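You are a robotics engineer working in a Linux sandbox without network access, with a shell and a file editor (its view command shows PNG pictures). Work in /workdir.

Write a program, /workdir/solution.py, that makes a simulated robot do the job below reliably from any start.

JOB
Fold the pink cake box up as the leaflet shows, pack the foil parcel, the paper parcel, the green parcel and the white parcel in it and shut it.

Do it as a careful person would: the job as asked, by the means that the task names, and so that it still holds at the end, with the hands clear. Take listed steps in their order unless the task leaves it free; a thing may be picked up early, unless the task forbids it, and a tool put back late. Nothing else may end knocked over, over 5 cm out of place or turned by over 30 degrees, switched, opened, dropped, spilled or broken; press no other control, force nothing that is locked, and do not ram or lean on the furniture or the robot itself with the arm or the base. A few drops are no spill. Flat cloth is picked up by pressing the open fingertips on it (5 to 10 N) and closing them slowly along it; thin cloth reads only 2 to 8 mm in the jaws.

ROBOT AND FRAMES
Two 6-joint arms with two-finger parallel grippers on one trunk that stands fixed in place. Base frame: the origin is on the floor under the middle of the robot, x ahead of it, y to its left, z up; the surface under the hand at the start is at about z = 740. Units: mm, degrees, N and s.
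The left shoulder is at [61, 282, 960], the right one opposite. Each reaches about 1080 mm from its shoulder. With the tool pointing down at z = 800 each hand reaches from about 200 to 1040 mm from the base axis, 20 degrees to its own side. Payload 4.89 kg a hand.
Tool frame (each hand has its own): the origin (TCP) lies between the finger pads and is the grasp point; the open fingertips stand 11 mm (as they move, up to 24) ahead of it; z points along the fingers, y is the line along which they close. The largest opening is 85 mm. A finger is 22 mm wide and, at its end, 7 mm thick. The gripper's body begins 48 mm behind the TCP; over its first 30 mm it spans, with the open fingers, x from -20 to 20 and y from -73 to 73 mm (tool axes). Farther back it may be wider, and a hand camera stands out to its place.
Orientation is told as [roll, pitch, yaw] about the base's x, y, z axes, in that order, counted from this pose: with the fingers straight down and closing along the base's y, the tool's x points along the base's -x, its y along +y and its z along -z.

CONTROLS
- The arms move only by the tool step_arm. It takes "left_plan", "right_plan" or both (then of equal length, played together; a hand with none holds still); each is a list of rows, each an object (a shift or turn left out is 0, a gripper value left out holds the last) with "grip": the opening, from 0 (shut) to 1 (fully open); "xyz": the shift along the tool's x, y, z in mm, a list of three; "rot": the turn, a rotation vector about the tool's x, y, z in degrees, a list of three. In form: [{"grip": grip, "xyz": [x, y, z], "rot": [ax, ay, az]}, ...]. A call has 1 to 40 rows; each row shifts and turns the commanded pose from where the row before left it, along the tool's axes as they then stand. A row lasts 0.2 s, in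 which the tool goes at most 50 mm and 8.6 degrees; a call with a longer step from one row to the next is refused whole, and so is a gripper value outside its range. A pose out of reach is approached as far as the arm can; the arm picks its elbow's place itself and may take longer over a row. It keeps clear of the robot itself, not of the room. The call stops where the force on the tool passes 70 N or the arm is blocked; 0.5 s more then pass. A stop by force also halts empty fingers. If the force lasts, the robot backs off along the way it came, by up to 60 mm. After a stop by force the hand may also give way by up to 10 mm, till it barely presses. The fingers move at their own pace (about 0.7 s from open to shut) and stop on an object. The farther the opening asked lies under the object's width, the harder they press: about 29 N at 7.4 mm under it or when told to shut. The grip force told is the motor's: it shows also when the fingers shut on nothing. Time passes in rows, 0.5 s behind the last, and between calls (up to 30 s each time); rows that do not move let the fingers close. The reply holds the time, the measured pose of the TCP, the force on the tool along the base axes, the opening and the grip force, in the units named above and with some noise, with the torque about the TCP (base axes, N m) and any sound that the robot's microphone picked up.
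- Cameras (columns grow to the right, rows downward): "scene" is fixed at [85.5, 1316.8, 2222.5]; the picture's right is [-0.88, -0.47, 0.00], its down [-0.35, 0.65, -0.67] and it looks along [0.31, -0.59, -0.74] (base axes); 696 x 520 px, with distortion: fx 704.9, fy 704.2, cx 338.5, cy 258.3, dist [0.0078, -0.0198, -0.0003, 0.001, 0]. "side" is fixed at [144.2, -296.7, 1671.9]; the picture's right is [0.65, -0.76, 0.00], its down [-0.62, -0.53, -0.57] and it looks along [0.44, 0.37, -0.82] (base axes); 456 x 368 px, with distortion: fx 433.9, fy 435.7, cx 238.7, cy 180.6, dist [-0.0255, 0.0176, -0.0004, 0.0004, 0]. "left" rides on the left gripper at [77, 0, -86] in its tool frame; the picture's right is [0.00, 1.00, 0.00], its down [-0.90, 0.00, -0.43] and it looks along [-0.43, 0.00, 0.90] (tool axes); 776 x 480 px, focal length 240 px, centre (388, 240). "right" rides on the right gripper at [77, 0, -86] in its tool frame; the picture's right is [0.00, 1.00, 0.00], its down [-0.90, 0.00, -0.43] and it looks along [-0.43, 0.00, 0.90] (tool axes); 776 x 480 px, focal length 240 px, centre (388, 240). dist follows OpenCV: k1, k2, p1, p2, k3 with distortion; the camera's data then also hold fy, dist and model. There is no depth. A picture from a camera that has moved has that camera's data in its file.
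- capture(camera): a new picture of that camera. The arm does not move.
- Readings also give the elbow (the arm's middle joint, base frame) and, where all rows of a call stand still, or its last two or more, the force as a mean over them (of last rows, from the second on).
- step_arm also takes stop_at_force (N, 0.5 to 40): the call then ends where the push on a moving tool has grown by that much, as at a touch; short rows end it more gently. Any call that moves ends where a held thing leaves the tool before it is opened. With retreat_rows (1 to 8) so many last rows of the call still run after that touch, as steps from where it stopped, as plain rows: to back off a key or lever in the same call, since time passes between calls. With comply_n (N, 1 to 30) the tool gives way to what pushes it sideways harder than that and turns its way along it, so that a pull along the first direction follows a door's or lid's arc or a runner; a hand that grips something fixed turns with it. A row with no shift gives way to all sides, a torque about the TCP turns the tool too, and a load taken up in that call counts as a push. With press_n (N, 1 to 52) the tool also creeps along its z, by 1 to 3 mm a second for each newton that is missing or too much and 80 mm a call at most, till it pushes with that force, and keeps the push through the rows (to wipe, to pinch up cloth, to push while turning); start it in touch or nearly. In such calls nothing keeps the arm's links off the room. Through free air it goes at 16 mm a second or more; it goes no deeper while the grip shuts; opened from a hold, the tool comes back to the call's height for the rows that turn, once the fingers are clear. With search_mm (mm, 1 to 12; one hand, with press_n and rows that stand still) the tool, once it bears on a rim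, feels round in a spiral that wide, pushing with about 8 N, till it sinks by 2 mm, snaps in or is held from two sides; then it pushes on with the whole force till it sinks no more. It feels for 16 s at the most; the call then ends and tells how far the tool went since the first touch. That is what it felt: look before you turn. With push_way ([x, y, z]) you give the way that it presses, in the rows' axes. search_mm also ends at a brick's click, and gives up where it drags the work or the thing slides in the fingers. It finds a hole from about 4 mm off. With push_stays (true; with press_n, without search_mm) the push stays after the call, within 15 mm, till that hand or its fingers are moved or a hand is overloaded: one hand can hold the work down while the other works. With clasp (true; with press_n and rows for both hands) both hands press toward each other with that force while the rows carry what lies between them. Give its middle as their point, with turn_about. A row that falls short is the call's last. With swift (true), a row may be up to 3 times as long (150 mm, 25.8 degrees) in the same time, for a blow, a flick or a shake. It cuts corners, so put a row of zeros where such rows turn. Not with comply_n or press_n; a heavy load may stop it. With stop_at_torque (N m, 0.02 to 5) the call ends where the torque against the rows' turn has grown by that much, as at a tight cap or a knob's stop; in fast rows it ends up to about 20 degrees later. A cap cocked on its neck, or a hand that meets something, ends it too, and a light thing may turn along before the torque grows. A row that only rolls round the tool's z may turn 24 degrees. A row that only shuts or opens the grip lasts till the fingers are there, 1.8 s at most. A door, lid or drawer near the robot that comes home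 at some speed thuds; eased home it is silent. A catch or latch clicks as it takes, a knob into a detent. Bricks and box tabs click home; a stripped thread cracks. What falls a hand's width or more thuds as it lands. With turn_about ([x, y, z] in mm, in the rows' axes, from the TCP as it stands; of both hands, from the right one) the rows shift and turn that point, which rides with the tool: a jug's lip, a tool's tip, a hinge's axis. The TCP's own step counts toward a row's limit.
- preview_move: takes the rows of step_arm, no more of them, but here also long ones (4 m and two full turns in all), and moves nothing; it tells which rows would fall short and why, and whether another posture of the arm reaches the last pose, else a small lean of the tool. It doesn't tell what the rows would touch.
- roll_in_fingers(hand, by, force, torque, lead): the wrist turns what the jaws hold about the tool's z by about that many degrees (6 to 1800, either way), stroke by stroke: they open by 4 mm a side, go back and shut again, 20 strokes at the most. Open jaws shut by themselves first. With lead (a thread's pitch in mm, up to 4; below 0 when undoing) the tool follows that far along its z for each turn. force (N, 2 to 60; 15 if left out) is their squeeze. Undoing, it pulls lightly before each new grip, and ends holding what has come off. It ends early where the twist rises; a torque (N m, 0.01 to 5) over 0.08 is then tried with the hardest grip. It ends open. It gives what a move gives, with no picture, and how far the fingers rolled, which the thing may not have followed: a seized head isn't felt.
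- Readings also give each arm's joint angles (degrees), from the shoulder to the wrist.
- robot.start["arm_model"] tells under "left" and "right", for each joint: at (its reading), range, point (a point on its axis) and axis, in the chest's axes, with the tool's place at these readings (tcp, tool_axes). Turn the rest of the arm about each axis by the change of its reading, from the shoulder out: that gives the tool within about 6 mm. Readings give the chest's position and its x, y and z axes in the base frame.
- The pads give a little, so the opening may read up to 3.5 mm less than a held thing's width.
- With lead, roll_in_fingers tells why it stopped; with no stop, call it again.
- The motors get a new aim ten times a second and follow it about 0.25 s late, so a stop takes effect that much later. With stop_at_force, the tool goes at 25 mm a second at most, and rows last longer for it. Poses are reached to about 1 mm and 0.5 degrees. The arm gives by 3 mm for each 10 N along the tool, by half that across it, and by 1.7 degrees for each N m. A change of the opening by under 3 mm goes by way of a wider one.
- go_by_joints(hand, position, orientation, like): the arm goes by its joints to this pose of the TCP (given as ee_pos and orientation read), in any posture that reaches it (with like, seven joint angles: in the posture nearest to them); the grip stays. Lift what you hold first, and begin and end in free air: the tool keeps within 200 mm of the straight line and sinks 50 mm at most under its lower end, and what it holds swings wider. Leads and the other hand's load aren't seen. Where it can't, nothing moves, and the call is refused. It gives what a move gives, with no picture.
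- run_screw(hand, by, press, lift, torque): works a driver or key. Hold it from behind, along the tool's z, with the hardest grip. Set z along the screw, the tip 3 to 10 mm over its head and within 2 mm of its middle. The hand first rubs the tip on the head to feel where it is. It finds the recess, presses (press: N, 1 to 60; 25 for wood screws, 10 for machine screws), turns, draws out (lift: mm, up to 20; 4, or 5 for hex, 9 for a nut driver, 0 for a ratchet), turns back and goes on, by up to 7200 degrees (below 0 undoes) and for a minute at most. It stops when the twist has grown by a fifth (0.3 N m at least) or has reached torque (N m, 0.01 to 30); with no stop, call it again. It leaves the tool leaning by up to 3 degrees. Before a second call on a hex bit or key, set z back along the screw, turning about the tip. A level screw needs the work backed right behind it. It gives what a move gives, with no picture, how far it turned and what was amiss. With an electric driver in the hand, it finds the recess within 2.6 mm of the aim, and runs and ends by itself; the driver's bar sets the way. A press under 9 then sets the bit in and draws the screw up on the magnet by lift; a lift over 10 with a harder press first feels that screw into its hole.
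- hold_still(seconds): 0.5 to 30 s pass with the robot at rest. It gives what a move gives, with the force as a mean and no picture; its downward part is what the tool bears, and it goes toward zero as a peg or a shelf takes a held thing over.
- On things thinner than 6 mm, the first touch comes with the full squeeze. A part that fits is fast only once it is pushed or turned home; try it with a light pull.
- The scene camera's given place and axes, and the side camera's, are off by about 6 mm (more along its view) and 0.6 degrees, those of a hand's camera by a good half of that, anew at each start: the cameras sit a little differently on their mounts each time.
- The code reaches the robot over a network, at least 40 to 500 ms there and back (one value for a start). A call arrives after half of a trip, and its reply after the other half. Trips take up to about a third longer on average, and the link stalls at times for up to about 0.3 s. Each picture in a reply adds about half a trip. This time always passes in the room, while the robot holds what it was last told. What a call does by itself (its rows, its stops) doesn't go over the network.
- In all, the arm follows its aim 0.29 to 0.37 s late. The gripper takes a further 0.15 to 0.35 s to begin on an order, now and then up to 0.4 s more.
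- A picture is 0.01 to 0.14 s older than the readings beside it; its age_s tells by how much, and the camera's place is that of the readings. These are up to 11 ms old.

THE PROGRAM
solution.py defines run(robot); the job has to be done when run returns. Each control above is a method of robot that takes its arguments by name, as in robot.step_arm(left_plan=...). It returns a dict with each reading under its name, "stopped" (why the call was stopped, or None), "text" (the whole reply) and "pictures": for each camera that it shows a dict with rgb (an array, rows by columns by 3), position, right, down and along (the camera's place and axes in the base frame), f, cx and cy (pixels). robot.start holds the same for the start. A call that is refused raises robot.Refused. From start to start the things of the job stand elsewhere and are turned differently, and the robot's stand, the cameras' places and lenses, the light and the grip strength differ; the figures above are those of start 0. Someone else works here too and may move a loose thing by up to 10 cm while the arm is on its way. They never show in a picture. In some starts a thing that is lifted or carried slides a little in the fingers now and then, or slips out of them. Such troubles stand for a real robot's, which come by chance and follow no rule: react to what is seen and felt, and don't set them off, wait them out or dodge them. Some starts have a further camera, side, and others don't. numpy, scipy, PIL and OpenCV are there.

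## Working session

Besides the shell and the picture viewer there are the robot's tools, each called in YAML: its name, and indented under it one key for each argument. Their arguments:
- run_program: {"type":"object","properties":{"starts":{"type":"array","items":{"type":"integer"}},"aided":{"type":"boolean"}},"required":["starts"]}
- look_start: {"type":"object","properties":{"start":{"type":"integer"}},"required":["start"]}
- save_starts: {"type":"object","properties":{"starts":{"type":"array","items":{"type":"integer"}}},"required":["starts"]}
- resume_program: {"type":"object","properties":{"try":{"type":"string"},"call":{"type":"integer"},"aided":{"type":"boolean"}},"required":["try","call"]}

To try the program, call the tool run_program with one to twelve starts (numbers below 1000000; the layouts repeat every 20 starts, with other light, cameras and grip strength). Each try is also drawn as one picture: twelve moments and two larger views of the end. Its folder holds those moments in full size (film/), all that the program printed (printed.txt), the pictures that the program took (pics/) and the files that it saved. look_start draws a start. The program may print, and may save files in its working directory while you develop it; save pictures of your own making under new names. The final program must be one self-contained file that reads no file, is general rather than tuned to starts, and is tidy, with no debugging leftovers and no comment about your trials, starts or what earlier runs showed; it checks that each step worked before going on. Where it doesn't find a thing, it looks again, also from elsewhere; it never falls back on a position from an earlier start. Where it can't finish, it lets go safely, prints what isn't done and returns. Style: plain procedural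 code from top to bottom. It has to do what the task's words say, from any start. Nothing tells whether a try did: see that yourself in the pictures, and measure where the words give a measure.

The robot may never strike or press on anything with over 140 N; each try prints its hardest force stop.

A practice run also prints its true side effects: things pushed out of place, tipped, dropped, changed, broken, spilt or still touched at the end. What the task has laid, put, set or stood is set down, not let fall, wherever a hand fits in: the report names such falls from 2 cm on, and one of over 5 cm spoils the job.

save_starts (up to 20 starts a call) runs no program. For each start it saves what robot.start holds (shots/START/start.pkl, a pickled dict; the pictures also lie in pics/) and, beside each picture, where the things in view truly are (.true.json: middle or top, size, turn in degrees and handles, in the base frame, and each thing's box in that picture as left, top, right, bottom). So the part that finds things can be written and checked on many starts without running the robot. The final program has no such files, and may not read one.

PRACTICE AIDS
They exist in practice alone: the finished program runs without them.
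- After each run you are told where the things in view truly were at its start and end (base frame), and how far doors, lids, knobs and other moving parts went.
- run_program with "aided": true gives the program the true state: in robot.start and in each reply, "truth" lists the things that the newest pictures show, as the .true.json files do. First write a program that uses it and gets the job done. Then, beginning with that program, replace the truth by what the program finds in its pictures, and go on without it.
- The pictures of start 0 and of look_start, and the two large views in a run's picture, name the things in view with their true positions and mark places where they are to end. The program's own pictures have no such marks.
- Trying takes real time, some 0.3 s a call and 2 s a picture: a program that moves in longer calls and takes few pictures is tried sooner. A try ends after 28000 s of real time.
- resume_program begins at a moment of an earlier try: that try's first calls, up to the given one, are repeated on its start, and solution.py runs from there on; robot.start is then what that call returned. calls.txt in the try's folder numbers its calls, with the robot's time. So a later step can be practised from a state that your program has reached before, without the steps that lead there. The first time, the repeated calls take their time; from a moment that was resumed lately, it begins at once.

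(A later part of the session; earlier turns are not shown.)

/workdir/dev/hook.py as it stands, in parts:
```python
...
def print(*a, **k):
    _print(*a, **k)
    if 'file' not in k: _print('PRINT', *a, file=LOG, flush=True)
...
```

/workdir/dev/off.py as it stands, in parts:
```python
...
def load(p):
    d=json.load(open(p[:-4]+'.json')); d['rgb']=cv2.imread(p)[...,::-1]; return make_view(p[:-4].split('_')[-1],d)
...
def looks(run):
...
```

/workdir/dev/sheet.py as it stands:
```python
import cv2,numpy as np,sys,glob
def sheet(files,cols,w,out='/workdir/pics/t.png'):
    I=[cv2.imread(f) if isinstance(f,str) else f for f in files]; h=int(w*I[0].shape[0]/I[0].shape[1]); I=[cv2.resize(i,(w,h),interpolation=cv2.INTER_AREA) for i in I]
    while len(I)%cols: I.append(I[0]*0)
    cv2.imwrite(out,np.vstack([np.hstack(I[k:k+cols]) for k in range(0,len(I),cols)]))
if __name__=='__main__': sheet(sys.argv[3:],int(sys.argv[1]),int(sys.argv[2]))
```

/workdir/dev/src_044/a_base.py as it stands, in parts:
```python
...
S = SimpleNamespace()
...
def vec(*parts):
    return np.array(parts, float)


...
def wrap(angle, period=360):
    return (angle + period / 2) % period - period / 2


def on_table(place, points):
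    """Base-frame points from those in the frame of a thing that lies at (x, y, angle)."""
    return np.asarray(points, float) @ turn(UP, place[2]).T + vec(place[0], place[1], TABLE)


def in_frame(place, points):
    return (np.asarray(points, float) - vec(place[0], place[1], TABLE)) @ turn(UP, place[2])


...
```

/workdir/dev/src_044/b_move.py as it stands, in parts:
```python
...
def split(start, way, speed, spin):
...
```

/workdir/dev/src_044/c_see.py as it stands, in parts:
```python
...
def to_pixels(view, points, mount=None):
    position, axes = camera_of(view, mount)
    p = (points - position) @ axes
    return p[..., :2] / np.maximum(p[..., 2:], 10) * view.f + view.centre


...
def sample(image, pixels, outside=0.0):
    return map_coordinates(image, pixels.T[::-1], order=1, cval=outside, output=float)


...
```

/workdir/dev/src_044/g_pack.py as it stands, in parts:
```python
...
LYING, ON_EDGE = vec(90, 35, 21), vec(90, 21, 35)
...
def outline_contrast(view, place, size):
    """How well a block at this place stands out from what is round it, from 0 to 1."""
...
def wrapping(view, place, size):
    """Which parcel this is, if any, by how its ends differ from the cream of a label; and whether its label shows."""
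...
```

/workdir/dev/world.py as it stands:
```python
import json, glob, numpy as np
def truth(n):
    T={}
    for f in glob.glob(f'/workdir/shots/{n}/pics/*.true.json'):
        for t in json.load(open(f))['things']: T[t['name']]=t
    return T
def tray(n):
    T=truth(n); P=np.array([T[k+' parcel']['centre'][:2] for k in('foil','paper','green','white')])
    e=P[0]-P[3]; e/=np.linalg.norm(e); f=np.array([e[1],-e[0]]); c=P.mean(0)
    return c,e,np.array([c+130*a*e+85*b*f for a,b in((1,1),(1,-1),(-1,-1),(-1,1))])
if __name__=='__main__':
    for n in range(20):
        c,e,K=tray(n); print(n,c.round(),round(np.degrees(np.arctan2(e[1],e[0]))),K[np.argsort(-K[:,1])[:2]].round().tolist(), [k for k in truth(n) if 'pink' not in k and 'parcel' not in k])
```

View /workdir/pics/t.png

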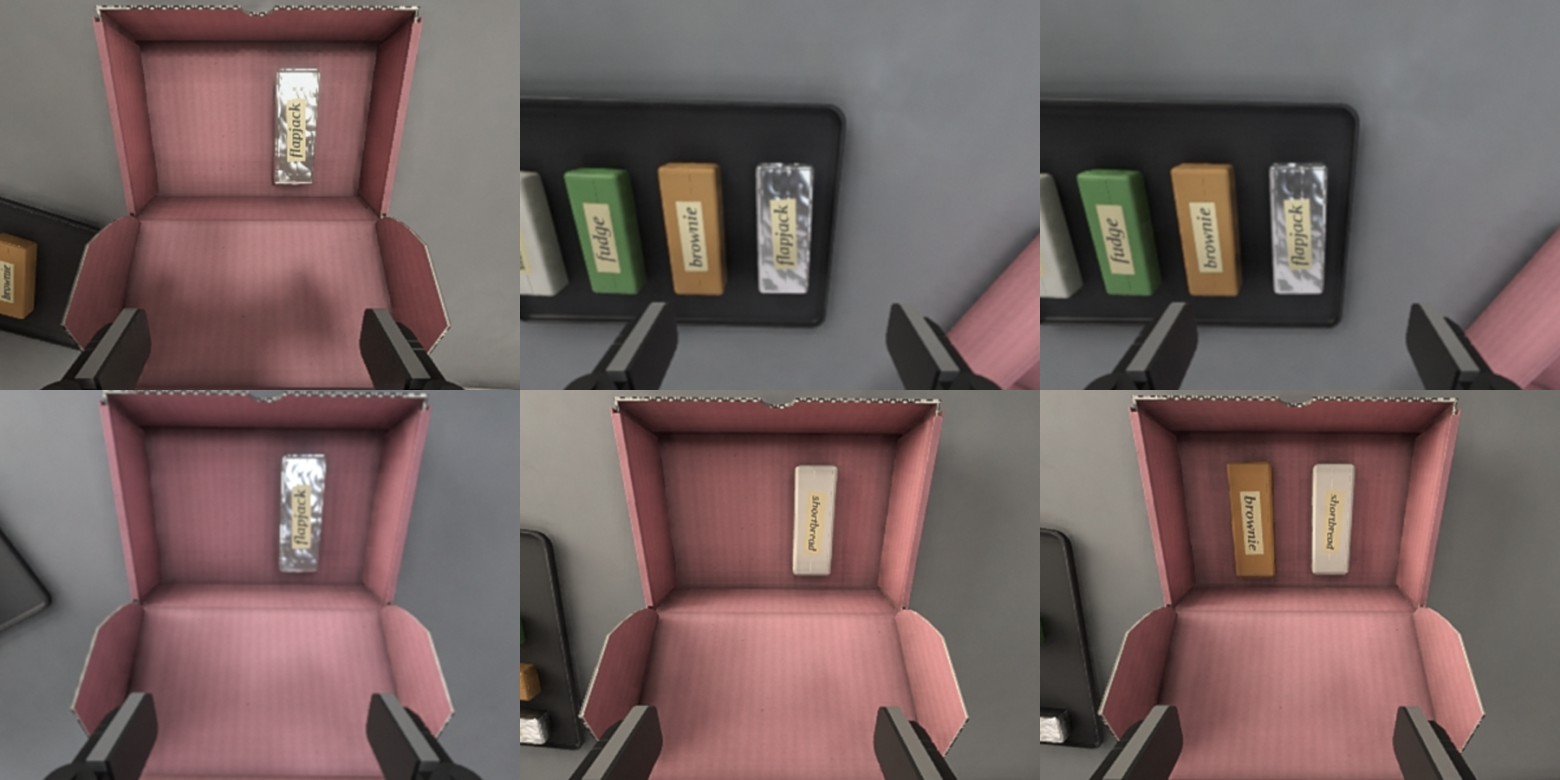

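```bash
cd /workdir; cat > /tmp/feat.py <<'E'
exec(open('/workdir/dev/off.py').read())
import collections
def feats(view, place, size):
    def colours(along, across):
        patch = np.array([(u, v * size[1], size[2] + 3) for u in along for v in np.linspace(-across, across, 11)])
        return np.array([sample(plane, to_pixels(view, on_table(place, patch))) for plane in view.shade])
    label = colours(range(-20, 21), 0.2)
    cream = np.median(label[:, label[1] >= np.median(label[1])], axis=1)
    ends = [colours(along, 0.27) for along in (range(-39, -29), range(30, 40))]
    r,g,b = np.median(np.hstack(ends), axis=1) - cream
    crink = np.mean([np.ptp(np.percentile(end[1], (10, 90))) for end in ends])
    hues = np.diff(np.hstack(ends), axis=0)
    whole=[colours(range(-40,41),0.27)]
    return dict(ink=cream[1] - np.percentile(label[1], 5), cgb=cream[1]-cream[2], cg=cream[1], rg=r-g, gb=g-b, g=g, crink=crink, hs=np.ptp(np.percentile(hues, (15, 85), axis=1), axis=0).max(), ed=abs(np.median(ends[0]) - np.median(ends[1])))
rows=[]
for run in sorted(glob.glob('/workdir/runs/044_*')):
    run=run.split('/')[-1]
    for l in looks(run):
        if l['name']!='parcels': continue
        S.mount=l['mount']; v=load(l['files'][0]); mid,span=l['args']
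        for n in ('foil','paper','green','white'):
            t=l['T'].get(n+' parcel')
            if not t or np.linalg.norm(vec(*t['centre'][:2])-mid[:2])>span or t['centre'][2]>757: continue
            pl=vec(*t['centre'][:2],t['yaw']); px=to_pixels(v,on_table(pl,np.array([[u,w,24.] for u in(-45,45) for w in (-18,18)])))
            if sample(v.hidden,px,1).max()>0.1: continue
            fit = minimize(lambda at: -outline_contrast(v, at, LYING), pl, method='Nelder-Mead',options={'initial_simplex': pl + 3 * np.r_[[np.zeros(3)], np.eye(3)], 'xatol': 0.2, 'fatol': 1})
            rows.append(dict(run=run,call=l['call'],n=n,span=span,inbox=t['centre'][2]<753,c=-fit.fun,got=wrapping(v,fit.x,LYING),**feats(v,fit.x,LYING)))
pickle.dump(rows,open('/tmp/rows.pkl','wb'))
for n in ('foil','white','paper','green'):
  for span in (270,120,110):
    R=[r for r in rows if r['n']==n and r['span']==span and r['inbox']==(span==110)]
    print(n,span,len(R),dict(collections.Counter(r['got'] for r in R)))
    print('    ',' '.join(f"{k}[{min(r[k] for r in R):.2f},{max(r[k] for r in R):.2f}]" for k in ('c','ink','cgb','cg','rg','gb','g','crink','hs','ed')))
E
python3 /tmp/feat.py | sed 's/np.True_/T/g; s/np.False_/F/g'
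```

```text
foil 270 19 {('foil', T): 17, ('white', T): 2}
     c[0.78,1.00] ink[0.23,0.47] cgb[0.09,0.20] cg[5.19,5.54] rg[-0.04,0.01] gb[-0.18,-0.05] g[-0.43,0.09] crink[0.06,0.39] hs[0.01,0.04] ed[0.03,0.41]
foil 120 17 {('foil', T): 12, (None, False): 5}
     c[0.99,1.00] ink[0.36,0.72] cgb[0.12,0.24] cg[5.15,5.56] rg[-0.06,0.01] gb[-0.21,-0.12] g[-0.52,-0.07] crink[0.18,0.64] hs[0.01,0.05] ed[0.05,0.69]
foil 110 68 {('foil', T): 62, (None, False): 5, ('white', T): 1}
     c[0.84,0.99] ink[0.27,0.69] cgb[0.10,0.23] cg[4.97,5.55] rg[-0.06,0.03] gb[-0.20,-0.11] g[-0.41,0.08] crink[0.10,0.36] hs[0.03,0.11] ed[0.01,0.69]
white 270 54 {('white', F): 2, ('white', T): 52}
     c[0.98,1.00] ink[0.15,0.45] cgb[0.01,0.24] cg[5.19,5.57] rg[-0.03,0.00] gb[-0.13,-0.01] g[-0.01,0.02] crink[0.00,0.03] hs[0.00,0.01] ed[0.00,0.05]
white 120 22 {('white', T): 21, ('foil', T): 1}
     c[0.87,0.99] ink[0.28,0.52] cgb[0.11,0.26] cg[5.26,5.57] rg[-0.04,-0.00] gb[-0.16,-0.11] g[-0.13,0.05] crink[0.00,0.06] hs[0.00,0.01] ed[0.00,0.18]
white 110 16 {('white', T): 13, ('foil', T): 3}
     c[0.83,0.96] ink[0.28,0.49] cgb[0.14,0.24] cg[5.06,5.55] rg[-0.04,0.01] gb[-0.16,-0.13] g[-0.06,-0.02] crink[0.04,0.11] hs[0.01,0.05] ed[0.00,0.15]
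paper 270 31 {('paper', T): 31}
     c[0.99,1.00] ink[0.22,0.46] cgb[0.10,0.25] cg[5.20,5.55] rg[0.17,0.24] gb[0.20,0.27] g[-0.42,-0.29] crink[0.01,0.03] hs[0.01,0.03] ed[0.00,0.05]
paper 120 27 {('paper', T): 27}
     c[0.97,1.00] ink[0.34,0.67] cgb[0.12,0.26] cg[5.22,5.56] rg[0.19,0.25] gb[0.20,0.26] g[-0.51,-0.36] crink[0.01,0.09] hs[0.02,0.03] ed[0.00,0.24]
paper 110 59 {('paper', T): 59}
     c[0.72,0.92] ink[0.29,0.63] cgb[0.15,0.27] cg[4.81,5.49] rg[0.19,0.23] gb[0.17,0.22] g[-0.52,-0.45] crink[0.04,0.13] hs[0.02,0.03] ed[0.00,0.18]
green 270 46 {('green', T): 46}
     c[0.93,1.00] ink[0.21,0.49] cgb[0.07,0.26] cg[5.19,5.56] rg[-0.33,-0.23] gb[0.18,0.28] g[-0.35,-0.17] crink[0.01,0.04] hs[0.01,0.04] ed[0.00,0.05]
green 120 26 {('green', T): 26}
     c[0.72,0.96] ink[0.35,0.75] cgb[0.11,0.26] cg[5.17,5.57] rg[-0.36,-0.25] gb[0.19,0.24] g[-0.39,-0.24] crink[0.01,0.08] hs[0.02,0.03] ed[0.00,0.21]
green 110 32 {('green', T): 32}
     c[0.69,0.91] ink[0.33,0.71] cgb[0.15,0.26] cg[5.07,5.56] rg[-0.34,-0.23] gb[0.16,0.20] g[-0.40,-0.32] crink[0.04,0.10] hs[0.03,0.08] ed[0.01,0.22]
```

```bash
cd /workdir; awk '/shut the lid/,0' runs/044_start25/log.txt | cut -c1-170 | head -62; echo; awk '/shut the lid/,0' runs/044_start26/log.txt | cut -c1-170
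```

```text
#25 call 430 t2238 s1447 shut the lid 1mm0.4 1mm0.3
  act
431 r[ -31 -103   55] F[0 0 0] w42.2 
432 r[ -29 -103   53] F[0 0 0] w7.0 g32 
433 l[178  -1 152] F[0 1 0] 
434 l[ 34   0 136] F[1 0 1] LID=36
435 l[ 20   0 124] F[1 0 1] LID=47
436 l[-13   0 157] F[ 1  0 -1] w80.3 LID=41
437 l[-22   0 133] F[0 1 1] w67.6 FLAP=77
438 r[ -30 -103   54] F[1 0 0] w27.7 RWT=86
439 r[ -64 -103   82] F[-1  0  0] w27.7 
440 r[ -60 -231  110] F[0 0 0] w27.7 BW=91
441 l[-29   1 119] F[-1 -1  1] w65.0 FLAP=86 LID=50
442 l[-31   1 105] F[-1  0  1] w59.9 FLAP=91 f[ 7 73 12]1 g[ 7 36 12]1 LID=58 p[  8 -77  12]-1 w[  9 -21  12]0 box[469 155 741  11]
443 l[-29   1  99] F[-1  0  2] w50.6 FLAP=87 f[17 73 12]1 g[17 36 12]1 LID=64 p[ 19 -77  12]-1 w[ 19 -21  12]0 box[479 157 741  11]
444 l[-31   1  90] F[-1  1  1] w47.1 LID=70
445 l[-35   1  80] F[-1  0  0] w49.6 FLAP=77 LID=75 box[482 157 741  11]
446 l[-37   1  75] F[0 0 1] w54.3 FLAP=65
447 l[-40   1  74] F[1 0 1] w60.6 FLAP=61 LID=81
448 l[-45   1  73] F[1 1 3] w68.5 FLAP=51 LID=84
449 l[-49   1  75] F[2 0 4] w78.8 FLAP=44
450 l[-48   0  56] F[3 1 8] w80.5 FLAP=28 f[ 8 72 12]1 FW=86 g[ 9 35 12]1 p[ 10 -77  12]-1 w[ 11 -21  12]0 box[471 154 741  11]
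452 l[-49   0  59] F[1 1 3] w80.0 SLIP 
453 l[-49   0  79] F[-1  1  1] w78.5 
454 l[-43   0 158] F[0 1 0] w78.5 LID=57
455 r[ -86 -259  180] F[-1  0  0] w27.7 
460 == look [471.7 152.4  10.3] err[ 1.7 -1.2 -0.6] LID=57/57 LWT=90/84 RWT=90/86 RW=92/88 share0.98 cpu2.1 
  act
461 l[-33   0 146] F[0 1 0] w80.3 
462 l[-28   1 119] F[-1  0  1] w64.4 LID=64
463 l[-30   1 107] F[0 0 1] w59.7 FLAP=32 f[12 73 12]1 g[11 36 12]1 LID=72 p[ 12 -77  12]-1 w[ 13 -21  12]-0 box[480 155 741  10]
464 l[-28   0  99] F[-1 -1  0] w49.6 g[15 36 12]1 LID=77 p[ 16 -77  12]-1 w[ 17 -21  12]-0 box[484 155 741  10]
465 l[-31  -1  91] F[-1  0  0] w46.8 f[16 73 12]1 LID=81 box[486 156 741  10]
466 l[-33   0  80] F[ 0 -1  0] w48.9 LID=86
467 l[-37   1  75] F[1 1 1] w54.2 
468 l[-40  -1  73] F[-1 -1  0] w59.8 
469 l[-45   0  73] F[ 1 -1  1] w67.8 
470 l[-49   0  73] F[0 1 1] w77.9 
471 l[-47  -1  58] F[3 1 6] w81.2 FLAP=26 f[ 6 72 12]1 g[ 6 35 12]1 p[  6 -78  12]-1 w[  7 -22  12]-0 box[475 153 741  10]
473 l[-49  -1  61] F[-1  1  3] w79.8 SLIP 
474 l[-49   0  79] F[1 0 1] w78.1 LID=82 box[473 152 741  10]
475 l[-42   1 159] F[0 0 0] w78.1 LID=57
480 == look [474.9 151.2   9.4] err[ 2.  -1.2 -0.5] LID=57/57 LWT=90/84 RWT=90/86 RW=92/88 share0.96 cpu1.9 
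  act
481 l[-34  -2 147] F[0 0 0] w80.0 
482 l[-28   0 120] F[0 0 1] w64.0 FLAP=30 LID=64
483 l[-30   0 107] F[0 0 0] w59.2 f[ 7 74 12]2 g[ 7 37 12]2 LID=72 p[ 11 -76  12]-0 w[ 10 -20  12]1 box[480 154 741  10]
484 l[-29   0 100] F[0 0 1] w49.9 LID=77 box[483 154 741  10]
485 l[-31   0  91] F[ 0 -1  1] w46.2 f[11 74 12]2 g[11 37 12]2 LID=81 p[ 15 -76  12]-0 w[ 14 -20  12]1 box[485 154 741  10]
486 l[-34   0  81] F[-1  0  1] w49.3 LID=86
487 l[-37   0  76] F[ 0 -1  1] w54.1 
488 l[-40   0  74] F[0 0 1] w59.7 
489 l[-44   0  74] F[0 0 1] w68.5 
490 l[-49   0  74] F[0 0 0] w78.5 
491 l[-48  -1  57] F[2 0 7] w81.3 f[ 0 73 12]1 g[ 0 36 12]2 p[  4 -77  12]-0 w[  3 -21  12]1 box[474 152 741  10]
493 l[-49   0  60] F[-1  2  2] w79.6 SLIP 
494 l[-50   0  78] F[1 0 0] w78.5 LID=82
495 l[-43   0 159] F[0 0 0] w78.5 LID=57
500 == look [474.6 150.    9. ] err[ 1.6 -1.5 -0.2] LID=58/57 LWT=90/84 RWT=90/86 RW=92/88 share0.95 cpu1.9 
  act
501 l[-34   1 146] F[0 0 0] w80.4 
502 l[-28   0 120] F[ 0 -1  0] w63.9 LID=63

#25 call 422 t2049 s1376 shut the lid 1mm0.3 2mm0.2
  act
423 r[ -29 -104   55] F[-1  0  0] w41.6 
424 r[ -27 -104   53] F[ 0 -1  0] w7.2 g37 box[475 151 741  11]
425 l[169  -1 155] F[ 0  0 -1] 
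426 l[ 32   1 138] F[0 0 1] LID=34
427 l[ 20   1 125] F[1 0 1] LID=45
428 l[-14   1 158] F[0 0 0] w80.1 LID=39
429 l[-21   1 135] F[0 0 1] w68.1 FLAP=79
430 r[ -28 -104   53] F[0 0 0] w28.3 RWT=83
431 r[ -64 -104   81] F[0 1 0] w28.3 
432 r[ -62 -231  110] F[0 0 0] w28.3 BW=91
433 l[-29   2 119] F[-1 -1  2] w64.5 FLAP=89 LID=48
434 l[-31   1 107] F[-1  0  1] w59.5 FLAP=98 LID=56
435 l[-30   2 100] F[-1  0  1] w50.6 FLAP=107 LID=60 box[478 152 741  10]
436 l[-31   1  95] F[-2  0  1] w44.3 SLIP FLAP=113 LID=65 p[  4 -79  12]-0 w[  5 -22  12]1
437 l[-29   0  91] F[-1  1  2] w45.5 FLAP=104 f[12 71 12]2 g[13 36 12]2 p[ 11 -79  12]-0 w[ 12 -22  12]1 box[485 152 741  10]
438 l[-34   0  81] F[ 1 -2  2] w49.6 FLAP=98 LID=73
439 l[-36   0  75] F[0 0 1] w54.3 LID=77
440 l[-41  -1  74] F[0 0 1] w60.5 LID=81
441 l[-45   0  73] F[2 0 1] w68.7 FLAP=94 LID=85
442 l[-50   0  73] F[-1  0  0] w78.1 
443 l[-47   0  58] F[3 0 6] w80.3 FLAP=89 f[ 1 71 12]2 g[ 2 36 12]2 LID=91 p[ -1 -79  12]-0 w[  0 -22  12]1 box[473 149 741  10]
445 l[-48   1  79] F[0 0 0] w77.8 LIW=95
446 l[-42   1 159] F[0 0 0] w77.8 
447 r[ -90 -256  180] F[ 0 -1 -1] w28.3 
452 == look [473.9 146.7  10.4] err[ 1.3 -2.3 -0.1] LID=90/91 LWT=90/84 RWT=90/82 RIW=90/97 share0.99 cpu1.6 
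PRINT The box is folded, packed and shut.
end t2210 BW=91 FLAP=89 FW=85 LBE=90 LFE=90 LIW=95 LOW=90 LWT=84 LW=90 LID=91 RBE=90 RFE=90 RIW=97 ROW=90 RWT=82 RW=90
```

```bash
cd /workdir; for s in 21 25 26 27 31 35 36 39 33 10; do echo "-- $s  $(awk '/fold the tuck flap/,/pack the foil/' runs/044_start$s/log.txt | grep -oE 'FLAP=[-0-9/]+' | tr '\n' ' ')  $(awk '/pack the white/,/shut the lid/' runs/044_start$s/log.txt | grep -E '== look' | tail -1 | grep -oE 'look \[.*err\[[^]]*\]')"; awk '/shut the lid/,0' runs/044_start$s/log.txt | awk '/== look/{exit} {print}' | sed -n '9,22p' | grep -oE "^[0-9]+ l|FLAP=[0-9]+|LID=[0-9]+|box\[[0-9]+" | tr '\n' ' ' | sed -E 's/[0-9]+ l/|/g; s/FLAP=/F/g; s/LID=/L/g; s/box\[/x/g'; echo; done; awk '/fold the tuck flap/,/pack the foil/' runs/044_start25/log.txt | cut -c1-150;  awk '/fold the tuck flap/,/pack the foil/' runs/044_start35/log.txt | cut -c1-150
```

```text
-- 21  FLAP=-2 FLAP=115 FLAP=69 FLAP=65 FLAP=55 FLAP=55/55   look [466.  151.9  11.9] err[ 0.6 -2.6  0.7]
| F83 | F94 L47 x463 | F104 L53 x461 | F115 L58 x463 | F122 L65 | F113 L72 x466 | F101 L76 | F96 L80 | L84 | F92 | F89 L91 x454 
-- 25  FLAP=103 FLAP=93 FLAP=55 FLAP=55/54   look [465.2 153.   10.9] err[ 0.  -2.8  0.2]
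| F77 | F86 L50 | F91 L58 x469 | F87 L64 x479 | L70 | F77 L75 x482 | F65 | F61 L81 | F51 L84 | F44 | F28 x471 
-- 26  FLAP=-2 FLAP=114 FLAP=68 FLAP=64 FLAP=54 FLAP=54/54   look [476.  151.6  10.4] err[ 0.1 -1.9  0.5]
| F79 | F89 L48 | F98 L56 | F107 L60 x478 | F113 L65 | F104 x485 | F98 L73 | L77 | L81 | F94 L85 | 
-- 27  FLAP=-3 FLAP=114 FLAP=68 FLAP=64 FLAP=55 FLAP=55/55   look [467.5 153.3  10.9] err[ 0.4 -1.8  0.5]
| F82 | F92 L47 x465 | F103 L53 | F115 L58 | F120 L65 | F112 L72 x467 | F100 L76 | F96 L80 | L84 | F92 | F89 L91 x455 
-- 31  FLAP=-2 FLAP=114 FLAP=68 FLAP=64 FLAP=54 FLAP=54/54   look [464.9 158.3  11.7] err[-0.5 -1.2  0.5]
| F81 | F91 L48 | F99 L54 | F114 L59 | L66 x467 | F105 L72 | F98 L76 | L80 | F94 L84 | | F89 L91 x457 
-- 35  FLAP=114 FLAP=67 FLAP=54 FLAP=54/54   look [495.9 156.4  11. ] err[ 0.7 -1.4  0.3]
| F80 | F95 L46 x490 | F106 L51 | F122 L56 | L63 | L69 | F111 L74 | F96 L79 x492 | F93 L85 | | F89 L91 x482 
-- 36  FLAP=-7 FLAP=104 FLAP=52 FLAP=53/53   look [466.3 151.7  11.1] err[ 1.1 -2.1  0.4]
| F84 | F89 L49 | F99 L54 | F111 L59 x466 | F116 L66 | F104 L73 x470 | F98 L76 | L81 | F94 L85 | | F89 L91 x459 
-- 39  FLAP=-6 FLAP=104 FLAP=53 FLAP=54/54   look [470.3 157.3  11.1] err[ 0.1 -1.5  0.4]
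| F80 L42 | F90 L50 | F99 L54 | F112 L60 x471 | L66 | | F99 L72 x477 | L76 | F96 L80 | L84 | F92 
-- 33  FLAP=115 FLAP=69 FLAP=65 FLAP=58 FLAP=57/58   look [463.3 153.9  12.9] err[-0.4 -2.   0.3]
| F80 | F90 L48 x462 | F103 L53 | F114 L59 | F120 L65 | F113 L71 | F100 L76 | F96 L80 | L84 | F93 | F89 L91 x450 
-- 10  FLAP=-6 FLAP=105 FLAP=52 FLAP=52/52   look [468.8 156.1  11. ] err[ 0.6 -1.7  0.2]
| F78 | F86 L51 | F96 L57 | L64 x477 | L69 | L76 | L79 | L83 | F92 L86 | | L91 x466 
#18 call 308 t1804 s1094 fold the tuck flap 1mm0.2 2mm0.1
  act
309 r[ -18 -103   45] F[1 1 0] w42.2 
310 r[ -17 -103   43] F[0 0 0] w6.9 g33 box[466 156 741  11]
314 l[157   0 152] F[6 2 7] w4.8 g3 FLAP=103 LID=-49 RIW=92 box[464 155 741  11]
316 l[156   0 156] F[ 1 -1  2] w4.1 g1 SLIP FLAP=93
317 l[154  -1 178] F[-3 -2 -5] w3.6 g3 FLAP=55 LID=-34 box[468 157 746  11]
318 l[152   0 178] F[-1  0  0] w25.9 box[465 155 741  11]
320 r[ -17 -103   44] F[1 0 0] w28.3 
321 r[ -64 -105  110] F[0 0 0] w28.3 
322 l[ 77  -9 304] F[0 0 0] LWT=84
326 == look [465.2 152.9  11. ] err[ 0.  -3.   0.3] LID=-31/-31 FLAP=55/54 LWT=90/84 RW=92/87 share0.96 cpu1.7 
#19 call 326 t1916 s1161 pack the foil parcel 1mm0.4 1mm0.2
#18 call 334 t1662 s1087 fold the tuck flap 0mm0.0 2mm0.3
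  act
335 r[ -19 -104   44] F[-1  0  0] w42.4 
336 r[ -17 -104   42] F[0 0 0] w7.0 g21 box[496 158 741  11]
339 l[155   0 202] F[0 0 0] w4.6 g0 LID=-25
340 l[155   0 150] F[2 1 3] w2.2 g15 FLAP=114 LID=-53
342 l[156   0 182] F[0 1 0] w2.2 g15 FLAP=67 LID=-43
343 l[156   0 183] F[-1 -1  0] w26.0 LID=-36
344 l[132   1 248] F[ 1  0 -1] w26.0 FLAP=54 LID=-30
345 r[ -18 -104   43] F[ 0 -1  0] w27.5 
346 r[ -63 -104  110] F[ 1 -1  0] w27.5 
351 == look [495.7 156.4  11. ] err[ 0.5 -1.4  0.2] LID=-30/-30 FLAP=54/54 RWT=90/83 RIW=90/96 RW=95/89 share0.96 cpu2.0 
#19 call 351 t1769 s1148 pack the foil parcel 0mm0.3 1mm0.2
```

```bash
cd /workdir; awk '/lift the front wall/{exit} {print}' runs/044_start33/log.txt | cut -c1-230; echo; grep -B12 -A3 "PRINT While" runs/044_start21/log.txt | head -17 | cut -c1-150; echo; grep -B7 -A12 "PRINT While" runs/044_start39/log.txt | cut -c1-170; echo; grep -B7 -A12 "PRINT While" runs/044_start10/log.txt | cut -c1-170
```

```text
BEGIN 20:20:04
1 l[441 662 348] F[0 0 0] f[ 492 -184   16]84 g[ 616 -193   15]82 p[ 554 -188   16]83 w[ 678 -197   15]81 box[422 107 741 -34]
11 == survey [422.6 107.9 -34. ] err[0.1 0.4 0.3]  share0.74 cpu2.7 
#1 call 11 t29 s28 slide the blank clear 5mm0.2 1mm0.1
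  act
13    parcels foil:[1.7 0.4]0 c1.00 paper:[1.5 0. ]0 c1.00 white:[1.8 0.9]1 c1.00 green:[2.1 1.3]0 c0.99
14 r[ 334 -209   11] F[1 0 0] 
15 r[ 334 -211    4] F[0 0 0] TOUCH 
16 r[ 334 -211    4] F[-3 -2 20] 
17 l[107   4  12] F[0 0 0] 
18 l[108   3  11] F[0 0 2] TOUCH 
19 l[112   5   6] F[ 3  3 13] 
20 l[98 80  2] F[-3  0  6] stopped in row 29 (right hand): the force on the tool passed its limit at 70 N (the readings are from after the stop); the commanded pose is now the measured one box[444 164 741 -36]
PRINT While trying to slide the blank clear: the left hand was stopped: stopped in row 29 (right hand): the force on the tool passed its limit at 70 N (the readings are from after the stop); the commanded pose is now the measured 
21 l[97 98 76] F[ 0 -1  0] box[446 164 741 -36]
22 r[ 333 -210   84] F[ 0 -1 -1] 
33 == survey [446.1 164.3 -35.7] err[0.3 0.8 0.2]  share0.87 cpu1.9 

#11 call 174 t996 s611 raise the right wall 1mm0.1 1mm0.3
  act
175 l[-5 22 14] F[0 0 1] 
176 l[-5 23  3] F[0 0 2] TOUCH 
177 l[-5 22  2] F[-6 -1 26] box[512 279 741   1]
178 r[  -8 -257   35] F[0 1 0] 
179 r[  -9 -258    5] F[0 1 0] 
180 r[  -9 -257    0] F[0 0 0] TOUCH 
181 r[  -9 -257    0] F[0 0 0] TOUCH 
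182 r[  -9 -247    0] F[  0 -12   2] 
183 r[  -8 -240   25] F[  1 -11   3] RIW=13 RWT=11 box[513 281 741   0]
184 r[  -9 -194   53] F[ 0 -1  1] RIW=64 ROW=4
PRINT While trying to raise the right wall: the finger lost the edge
185 l[-4 47 69] F[ 0  1 -1] BW=78 RIW=29 ROW=0 RWT=1 box[519 323 741  -2]
186 r[  -8 -194  132] F[0 0 0] 
191 == look [519.6 323.1  -2. ] err[1.  0.5 0.1] LBE=89/84 LIW=22/27 RFE=96/83 RBE=88/83 ROW=10/0 RIW=0/29 share0.91 cpu0.9 
--

410 r[ 156 -461  121] F[-1  0  0] 
411    parcels white:[1.  1.7]-1 c0.99
412 r[ 156 -459   47] F[0 0 0] w50.7 w[ 119 -419   14]22
413 r[ 155 -459   11] F[-1 -1 -1] w50.7 w[ 100 -397   14]24
414 r[ 155 -459    8] F[0 0 0] w29.8 
415 r[ 155 -459   11] F[1 1 0] w50.8 
416 r[ 155 -460  121] F[0 0 0] w50.8 
PRINT While trying to pack the white parcel: the parcel is not between the fingers
422 == look [470.2 157.1  11.2] err[-0.  -1.7  0.4] LID=-31/-32 RWT=90/85 RIW=90/95 share0.97 cpu0.7 
424    parcels paper:[0.7 1.1]0 c0.89 foil:[2.7 1.5]-0 c0.88 green:[1.8 2.4]-0 c0.81
  act
426    parcels white:[ 1.5 -0.1]-1 c1.00 foil:[  75.9 -638.6]2 c0.57
427 r[ 101 -397  122] F[-1 -1  1] 
428    parcels white:[1.  1.5]0 c0.99
429 r[ 100 -396   47] F[-1  0  0] w51.1 
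430 r[ 100 -396   10] F[ 0 -1  0] w51.1 
431 r[ 101 -396    8] F[1 0 3] w34.1 
432 r[ 100 -396   45] F[0 0 0] w34.1 w[ 100 -396   51]24
433 r[  1 -19  38] F[-1  0 -1] w34.1 w[  0 -18  41]-0
434 r[  3 -19   9] F[1 0 0] w34.1 TOUCH w[  3 -19  12]-0

#22 call 371 t1855 s1198 pack the green parcel 1mm0.1 1mm0.3
  act
373    parcels white:[0.9 0.7]1 c0.98 green:[0.9 0. ]0 c0.98
374 r[  79 -256  121] F[-1 -1  0] 
375    parcels white:[ 0.3 -0.6]0 c0.95 green:[ 0.9 -0.2]0 c0.95
376 r[  78 -257   47] F[1 0 0] w51.1 g[  35 -295   14]-16
377 r[  78 -257   25] F[1 0 1] w51.1 TOUCH 
PRINT While trying to pack the green parcel: the fingers came down on something
378 r[  77 -256  105] F[0 1 0] w51.1 
383 == look [469.  156.2  11. ] err[ 0.8 -1.6  0.3] LID=-35/-34 LWT=90/85 RW=92/87 share0.99 cpu0.8 
385    parcels foil:[-0.3  0.2]1 c0.93 paper:[0.7 0.7]-0 c0.85
  act
387    parcels green:[-0. -1.]-0 c0.99 white:[0.6 0.5]1 c0.74
388 r[  36 -298  120] F[ 0 -1  1] 
389    parcels green:[ 0.3 -1.3]-1 c0.96 white:[ 2.1 -0.6]0 c0.81
390 r[  34 -299   48] F[ 0 -1  0] w51.1 
391 r[  34 -298   12] F[ 0 -1 -1] w51.1 
392 r[  34 -298    9] F[0 0 0] w34.1 
393 r[  34 -296   45] F[ 1  0 -1] w34.1 g[  32 -296   50]-17
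394 r[ 2  8 39] F[ 0  0 -1] w34.1 g[ 1  9 43]-0
```

```bash
cd /workdir; cat > /tmp/a.py <<'E'
exec(open('/workdir/dev/off.py').read())
for run in sorted(glob.glob('/workdir/runs/044_*')):
    run=run.split('/')[-1]; L=looks(run)
    K=[k for k,l in enumerate(L) if l['name']=='parcels' and l['args'][1]==110]
    l=L[K[-1]]; pl=L[K[-1]-1]['place']
    print(run[4:],' '.join(f"{n[0]}{in_frame(pl,l['T'][n+' parcel']['centre'])[:2].round(1)}{wrap(l['T'][n+' parcel']['yaw']-pl[2],180):.0f} w{l['T'][n+' parcel']['size'][1]:.0f}" for n in ('foil','paper','green','white') if n+' parcel' in l['T']))
E
python3 /tmp/a.py; cat /tmp/pt.py | head -40; cat dev/mock2.py | head -90
```

```text
start10 f[ 3.6 73.8]1 w36 p[  3.5 -76.8]-1 w36 g[ 3.2 39.3]1 w34 w[  1.8 -21.5]0 w34
start21 f[  5.5 -22. ]1 w36 p[  5.6 -78.1]-0 w36 g[ 4.8 36.3]2 w34 w[ 3.3 70.2]2 w34
start23 f[ 3.7 32.4]0 w36 p[ 152.2 -268.6]-20 w36 g[ 134.8 -327.5]-21 w34 w[ 117.2 -387.4]-22 w34
start24 f[ 4.4 70.7]1 w36 p[  5.  -78.6]-0 w36 g[ 125.2 -243.9]67 w34 w[ 172.3 -246.9]68 w34
start25 f[ 2.3 72. ]1 w36 p[  3.5 -76.8]-1 w36 g[ 2.4 35.4]1 w34 w[  4.9 -21.1]0 w34
start26 f[ 3.7 73. ]2 w36 p[  2.1 -75.9]-1 w36 g[ 4.6 37.3]2 w34 w[  2.7 -20.2]0 w34
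start27 f[ 1.8 71.7]2 w36 p[  4.2 -77.1]-0 w36 g[-0.5 36.6]2 w34 w[  4.2 -21.2]1 w34
start31 f[ 1.  73.7]2 w36 p[  3.  -75.5]-1 w36 g[ 1.2 39. ]2 w34 w[  3.9 -19.6]1 w34
start33 f[-0.7 73. ]1 w36 p[  2.4 -77.3]-1 w36 g[ 2.8 38.4]1 w34 w[  3.7 -21.2]0 w34
start35 f[ 0.5 73.4]2 w36 p[  1.7 -75.5]0 w36 g[ 5.  37.9]2 w34 w[  5.1 -20.1]0 w34
start36 f[ 4.2 71.7]2 w36 p[  5.5 -77.2]-1 w36 g[ 7.7 36.4]2 w34 w[  2.8 -21.7]0 w34
start39 f[ 0.5 73.4]2 w36 p[  1.6 -76.4]0 w36 g[ 0.8 37.7]2 w34 w[  3.  -20.7]0 w34
import sys; sys.path.insert(0,'/workdir/dev')
exec(open('/workdir/dev/off.py').read())
import world
def rep(tag,v,T,middle,span):
    PP=find_parcels(v,middle,span); P={p.name:p for p in PP[::-1]}; out=["dup"]*(len(PP)-len(P))
    for k in ("foil","paper","green","white"):
        t=T.get(k+' parcel'); vis=False
        if t:
            pl=vec(*t['centre'][:2],t['yaw']); px=to_pixels(v,on_table(pl,[(-50,0,24),(50,0,24),(0,20,24),(0,-20,24)]))
            vis=sample(v.hidden,px,1).max()==0 and np.linalg.norm(pl[:2]-middle[:2])<span
        if k in P:
            e=np.linalg.norm(P[k].place[:2]-t['centre'][:2]) if t else 999
            out.append(f"{k[0]}{P[k].merit:.2f}"+(f"!!ERR{e:.0f}" if e>9 else ''))
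        elif vis: out.append(f"{k[0]}:MISS")
    print(tag,*out,end=' | ')
for r in sys.argv[1:]:
  if r=='shots':
    S.mount={'left':np.zeros(6),'right':np.zeros(6)}
    for n in range(20):
        v=load(f'/workdir/shots/{n}/pics/000_right.png'); rep(f's{n}',v,world.truth(n),to_plane(v,vec(388,165)[None],TABLE)[0],270)
  else:
    for l in looks(r):
        S.mount=l['mount']
        if l['name']=='parcels': rep(l['call'],load(l['files'][0]),l['T'],*l['args'])
        if l['name']=='survey':
            v=load(l['files'][0]); rep(r,v,l['T'],vec(580,-150),270)
"""kinematic dry run of the final program, with made-up perception"""
import sys,os,glob; sys.path.insert(0,'/workdir/dev')
import numpy as np, mock, world, kin
for f in sorted(glob.glob('/workdir/src/*.py')): exec(compile(open(f).read(),f,'exec'))
np.set_printoptions(precision=0,suppress=True,linewidth=200)
LAY={0:(616,230,-9),1:(466,247,55),2:(435,213,-25),3:(491,273,7),4:(575,193,-23),5:(451,199,-1),6:(550,264,16),7:(567,245,99),8:(494,174,2),9:(479,164,-30),10:(551,243,125),11:(482,299,-13),12:(512,260,-31),13:(422,107,-34),14:(470,261,-18),15:(450,220,-21),16:(555,188,102),17:(409,170,-16),18:(545,197,90),19:(557,260,-26)}
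class M(mock.Mock):
    def step_arm(s,**kw):
        import io,contextlib
        b=io.StringIO()
        with contextlib.redirect_stdout(b): r=super().step_arm(**kw)
        fr=[f for f in __import__('inspect').stack() if '/src/' in f.filename and 'b_move' not in f.filename][0]
        if b.getvalue(): print('  ',WHAT[0],'|',fr.function,fr.lineno,b.getvalue().split(' ',2)[2].strip())
        if kw.get('stop_at_force',9)<4.5 and fr.function not in('pack','finger_into_box'): r.update(stopped='x',text='as much as was asked')
        if fr.function=='roll_inner_wall' and 'press_n' in kw: r['text']='heard: click, click'
        for h in('left','right'):
            if h+'_plan' in kw and kw[h+'_plan'][-1].get('grip') is not None:
                w={'carry_by_front_wall':2,'lift_lid':2,'pinch_side_wall':6.8,'pack':35}.get(fr.function,0); s.r[h+'_width']=r[h+'_width']=max(w,r[h+'_width']) if r[h+'_width']<w else r[h+'_width']
        return r
WHAT=['']
def snap(hand): return None
def survey():
    wide_views(0); x,y,_=on_table(LAY[N],(70,0,0)); view_from('left',x-110,y,470,0); view_from('left',min(x,560),y+110,450,-90); travel({})
    S.place=vec(*LAY[N]); S.front=(0,{17:278,12:326,3:326,0:378}.get(N,230))
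    m=np.zeros(CELLS.shape[:2],np.uint8); P=lambda p:np.round((np.asarray(p)[:,::-1]-[-400,160])/4).astype(np.int32)
    cv2.fillPoly(m,[P(world.tray(N)[2])],1); l=np.reshape(mock.LEAF[N],(2,2)); e=unit(l[1]-l[0]); n=vec(e[1],-e[0])*200
    cv2.fillPoly(m,[P([l[0],l[1],l[1]+n,l[0]+n])],1); m=cv2.dilate(m,np.ones((7,7),np.uint8)); S.room=4*cv2.distanceTransform(1-m,cv2.DIST_L2,5)
    S.cover=on_table(S.place,(230,-120,0)) if N==13 and not SLID else None
    if SLID: S.place=S.place+SLID[0]
def measure_box(views,place,folds,creases): return S.place,S.folds,1
def pink_covered(*a): return 1
def to_plane(*a): return np.zeros((1,3))
_press=press
def press(hand,d,f,way=None,**k):
    if WHAT[0].startswith('slide') and way: SLID.append(way[0][0]-S.aim[hand][0]); print('   slide',SLID[0])
    _press(hand,d,f,way,**k)
def find_parcels(view,middle,span):
    T=world.truth(N)
    if span==110: return [SimpleNamespace(place=np.r_[on_table(S.place,(4,v,0))[:2],S.place[2]]) for k,v in IN.items()]
    return [SimpleNamespace(name=k,merit=1,place=vec(*T[k+' parcel']['centre'][:2],T[k+' parcel']['yaw']),size=LYING) for k in SEATS if k not in IN]
SEATS=dict(foil=35,paper=-35,green=8,white=-19)
_insist=insist
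def insist(what,is_done,act,check):
    WHAT[0]=what
    if what==os.environ.get('UNTIL'): raise GiveUp('until')
    def acting():
        act()
        if what.startswith('pack'): k=what.split()[2]; IN[k]=SEATS[k]
        if act is spread_pair: IN.update(foil=74,paper=-74)
        if act is nudge_third: IN.update(green=37)
    _insist(what,is_done,acting,check)
_fr=free_route
def free_route(a,b):
    r=_fr(a,b); P=footprint(); print('   route',a,'->',b,'mid',r[12],'crowd',np.array([crowding(p,P) for p in r[::4]])); return r
for N in map(int,sys.argv[1:]):
    print('layout',N); IN={}; SLID=[]; run(M(N))
```

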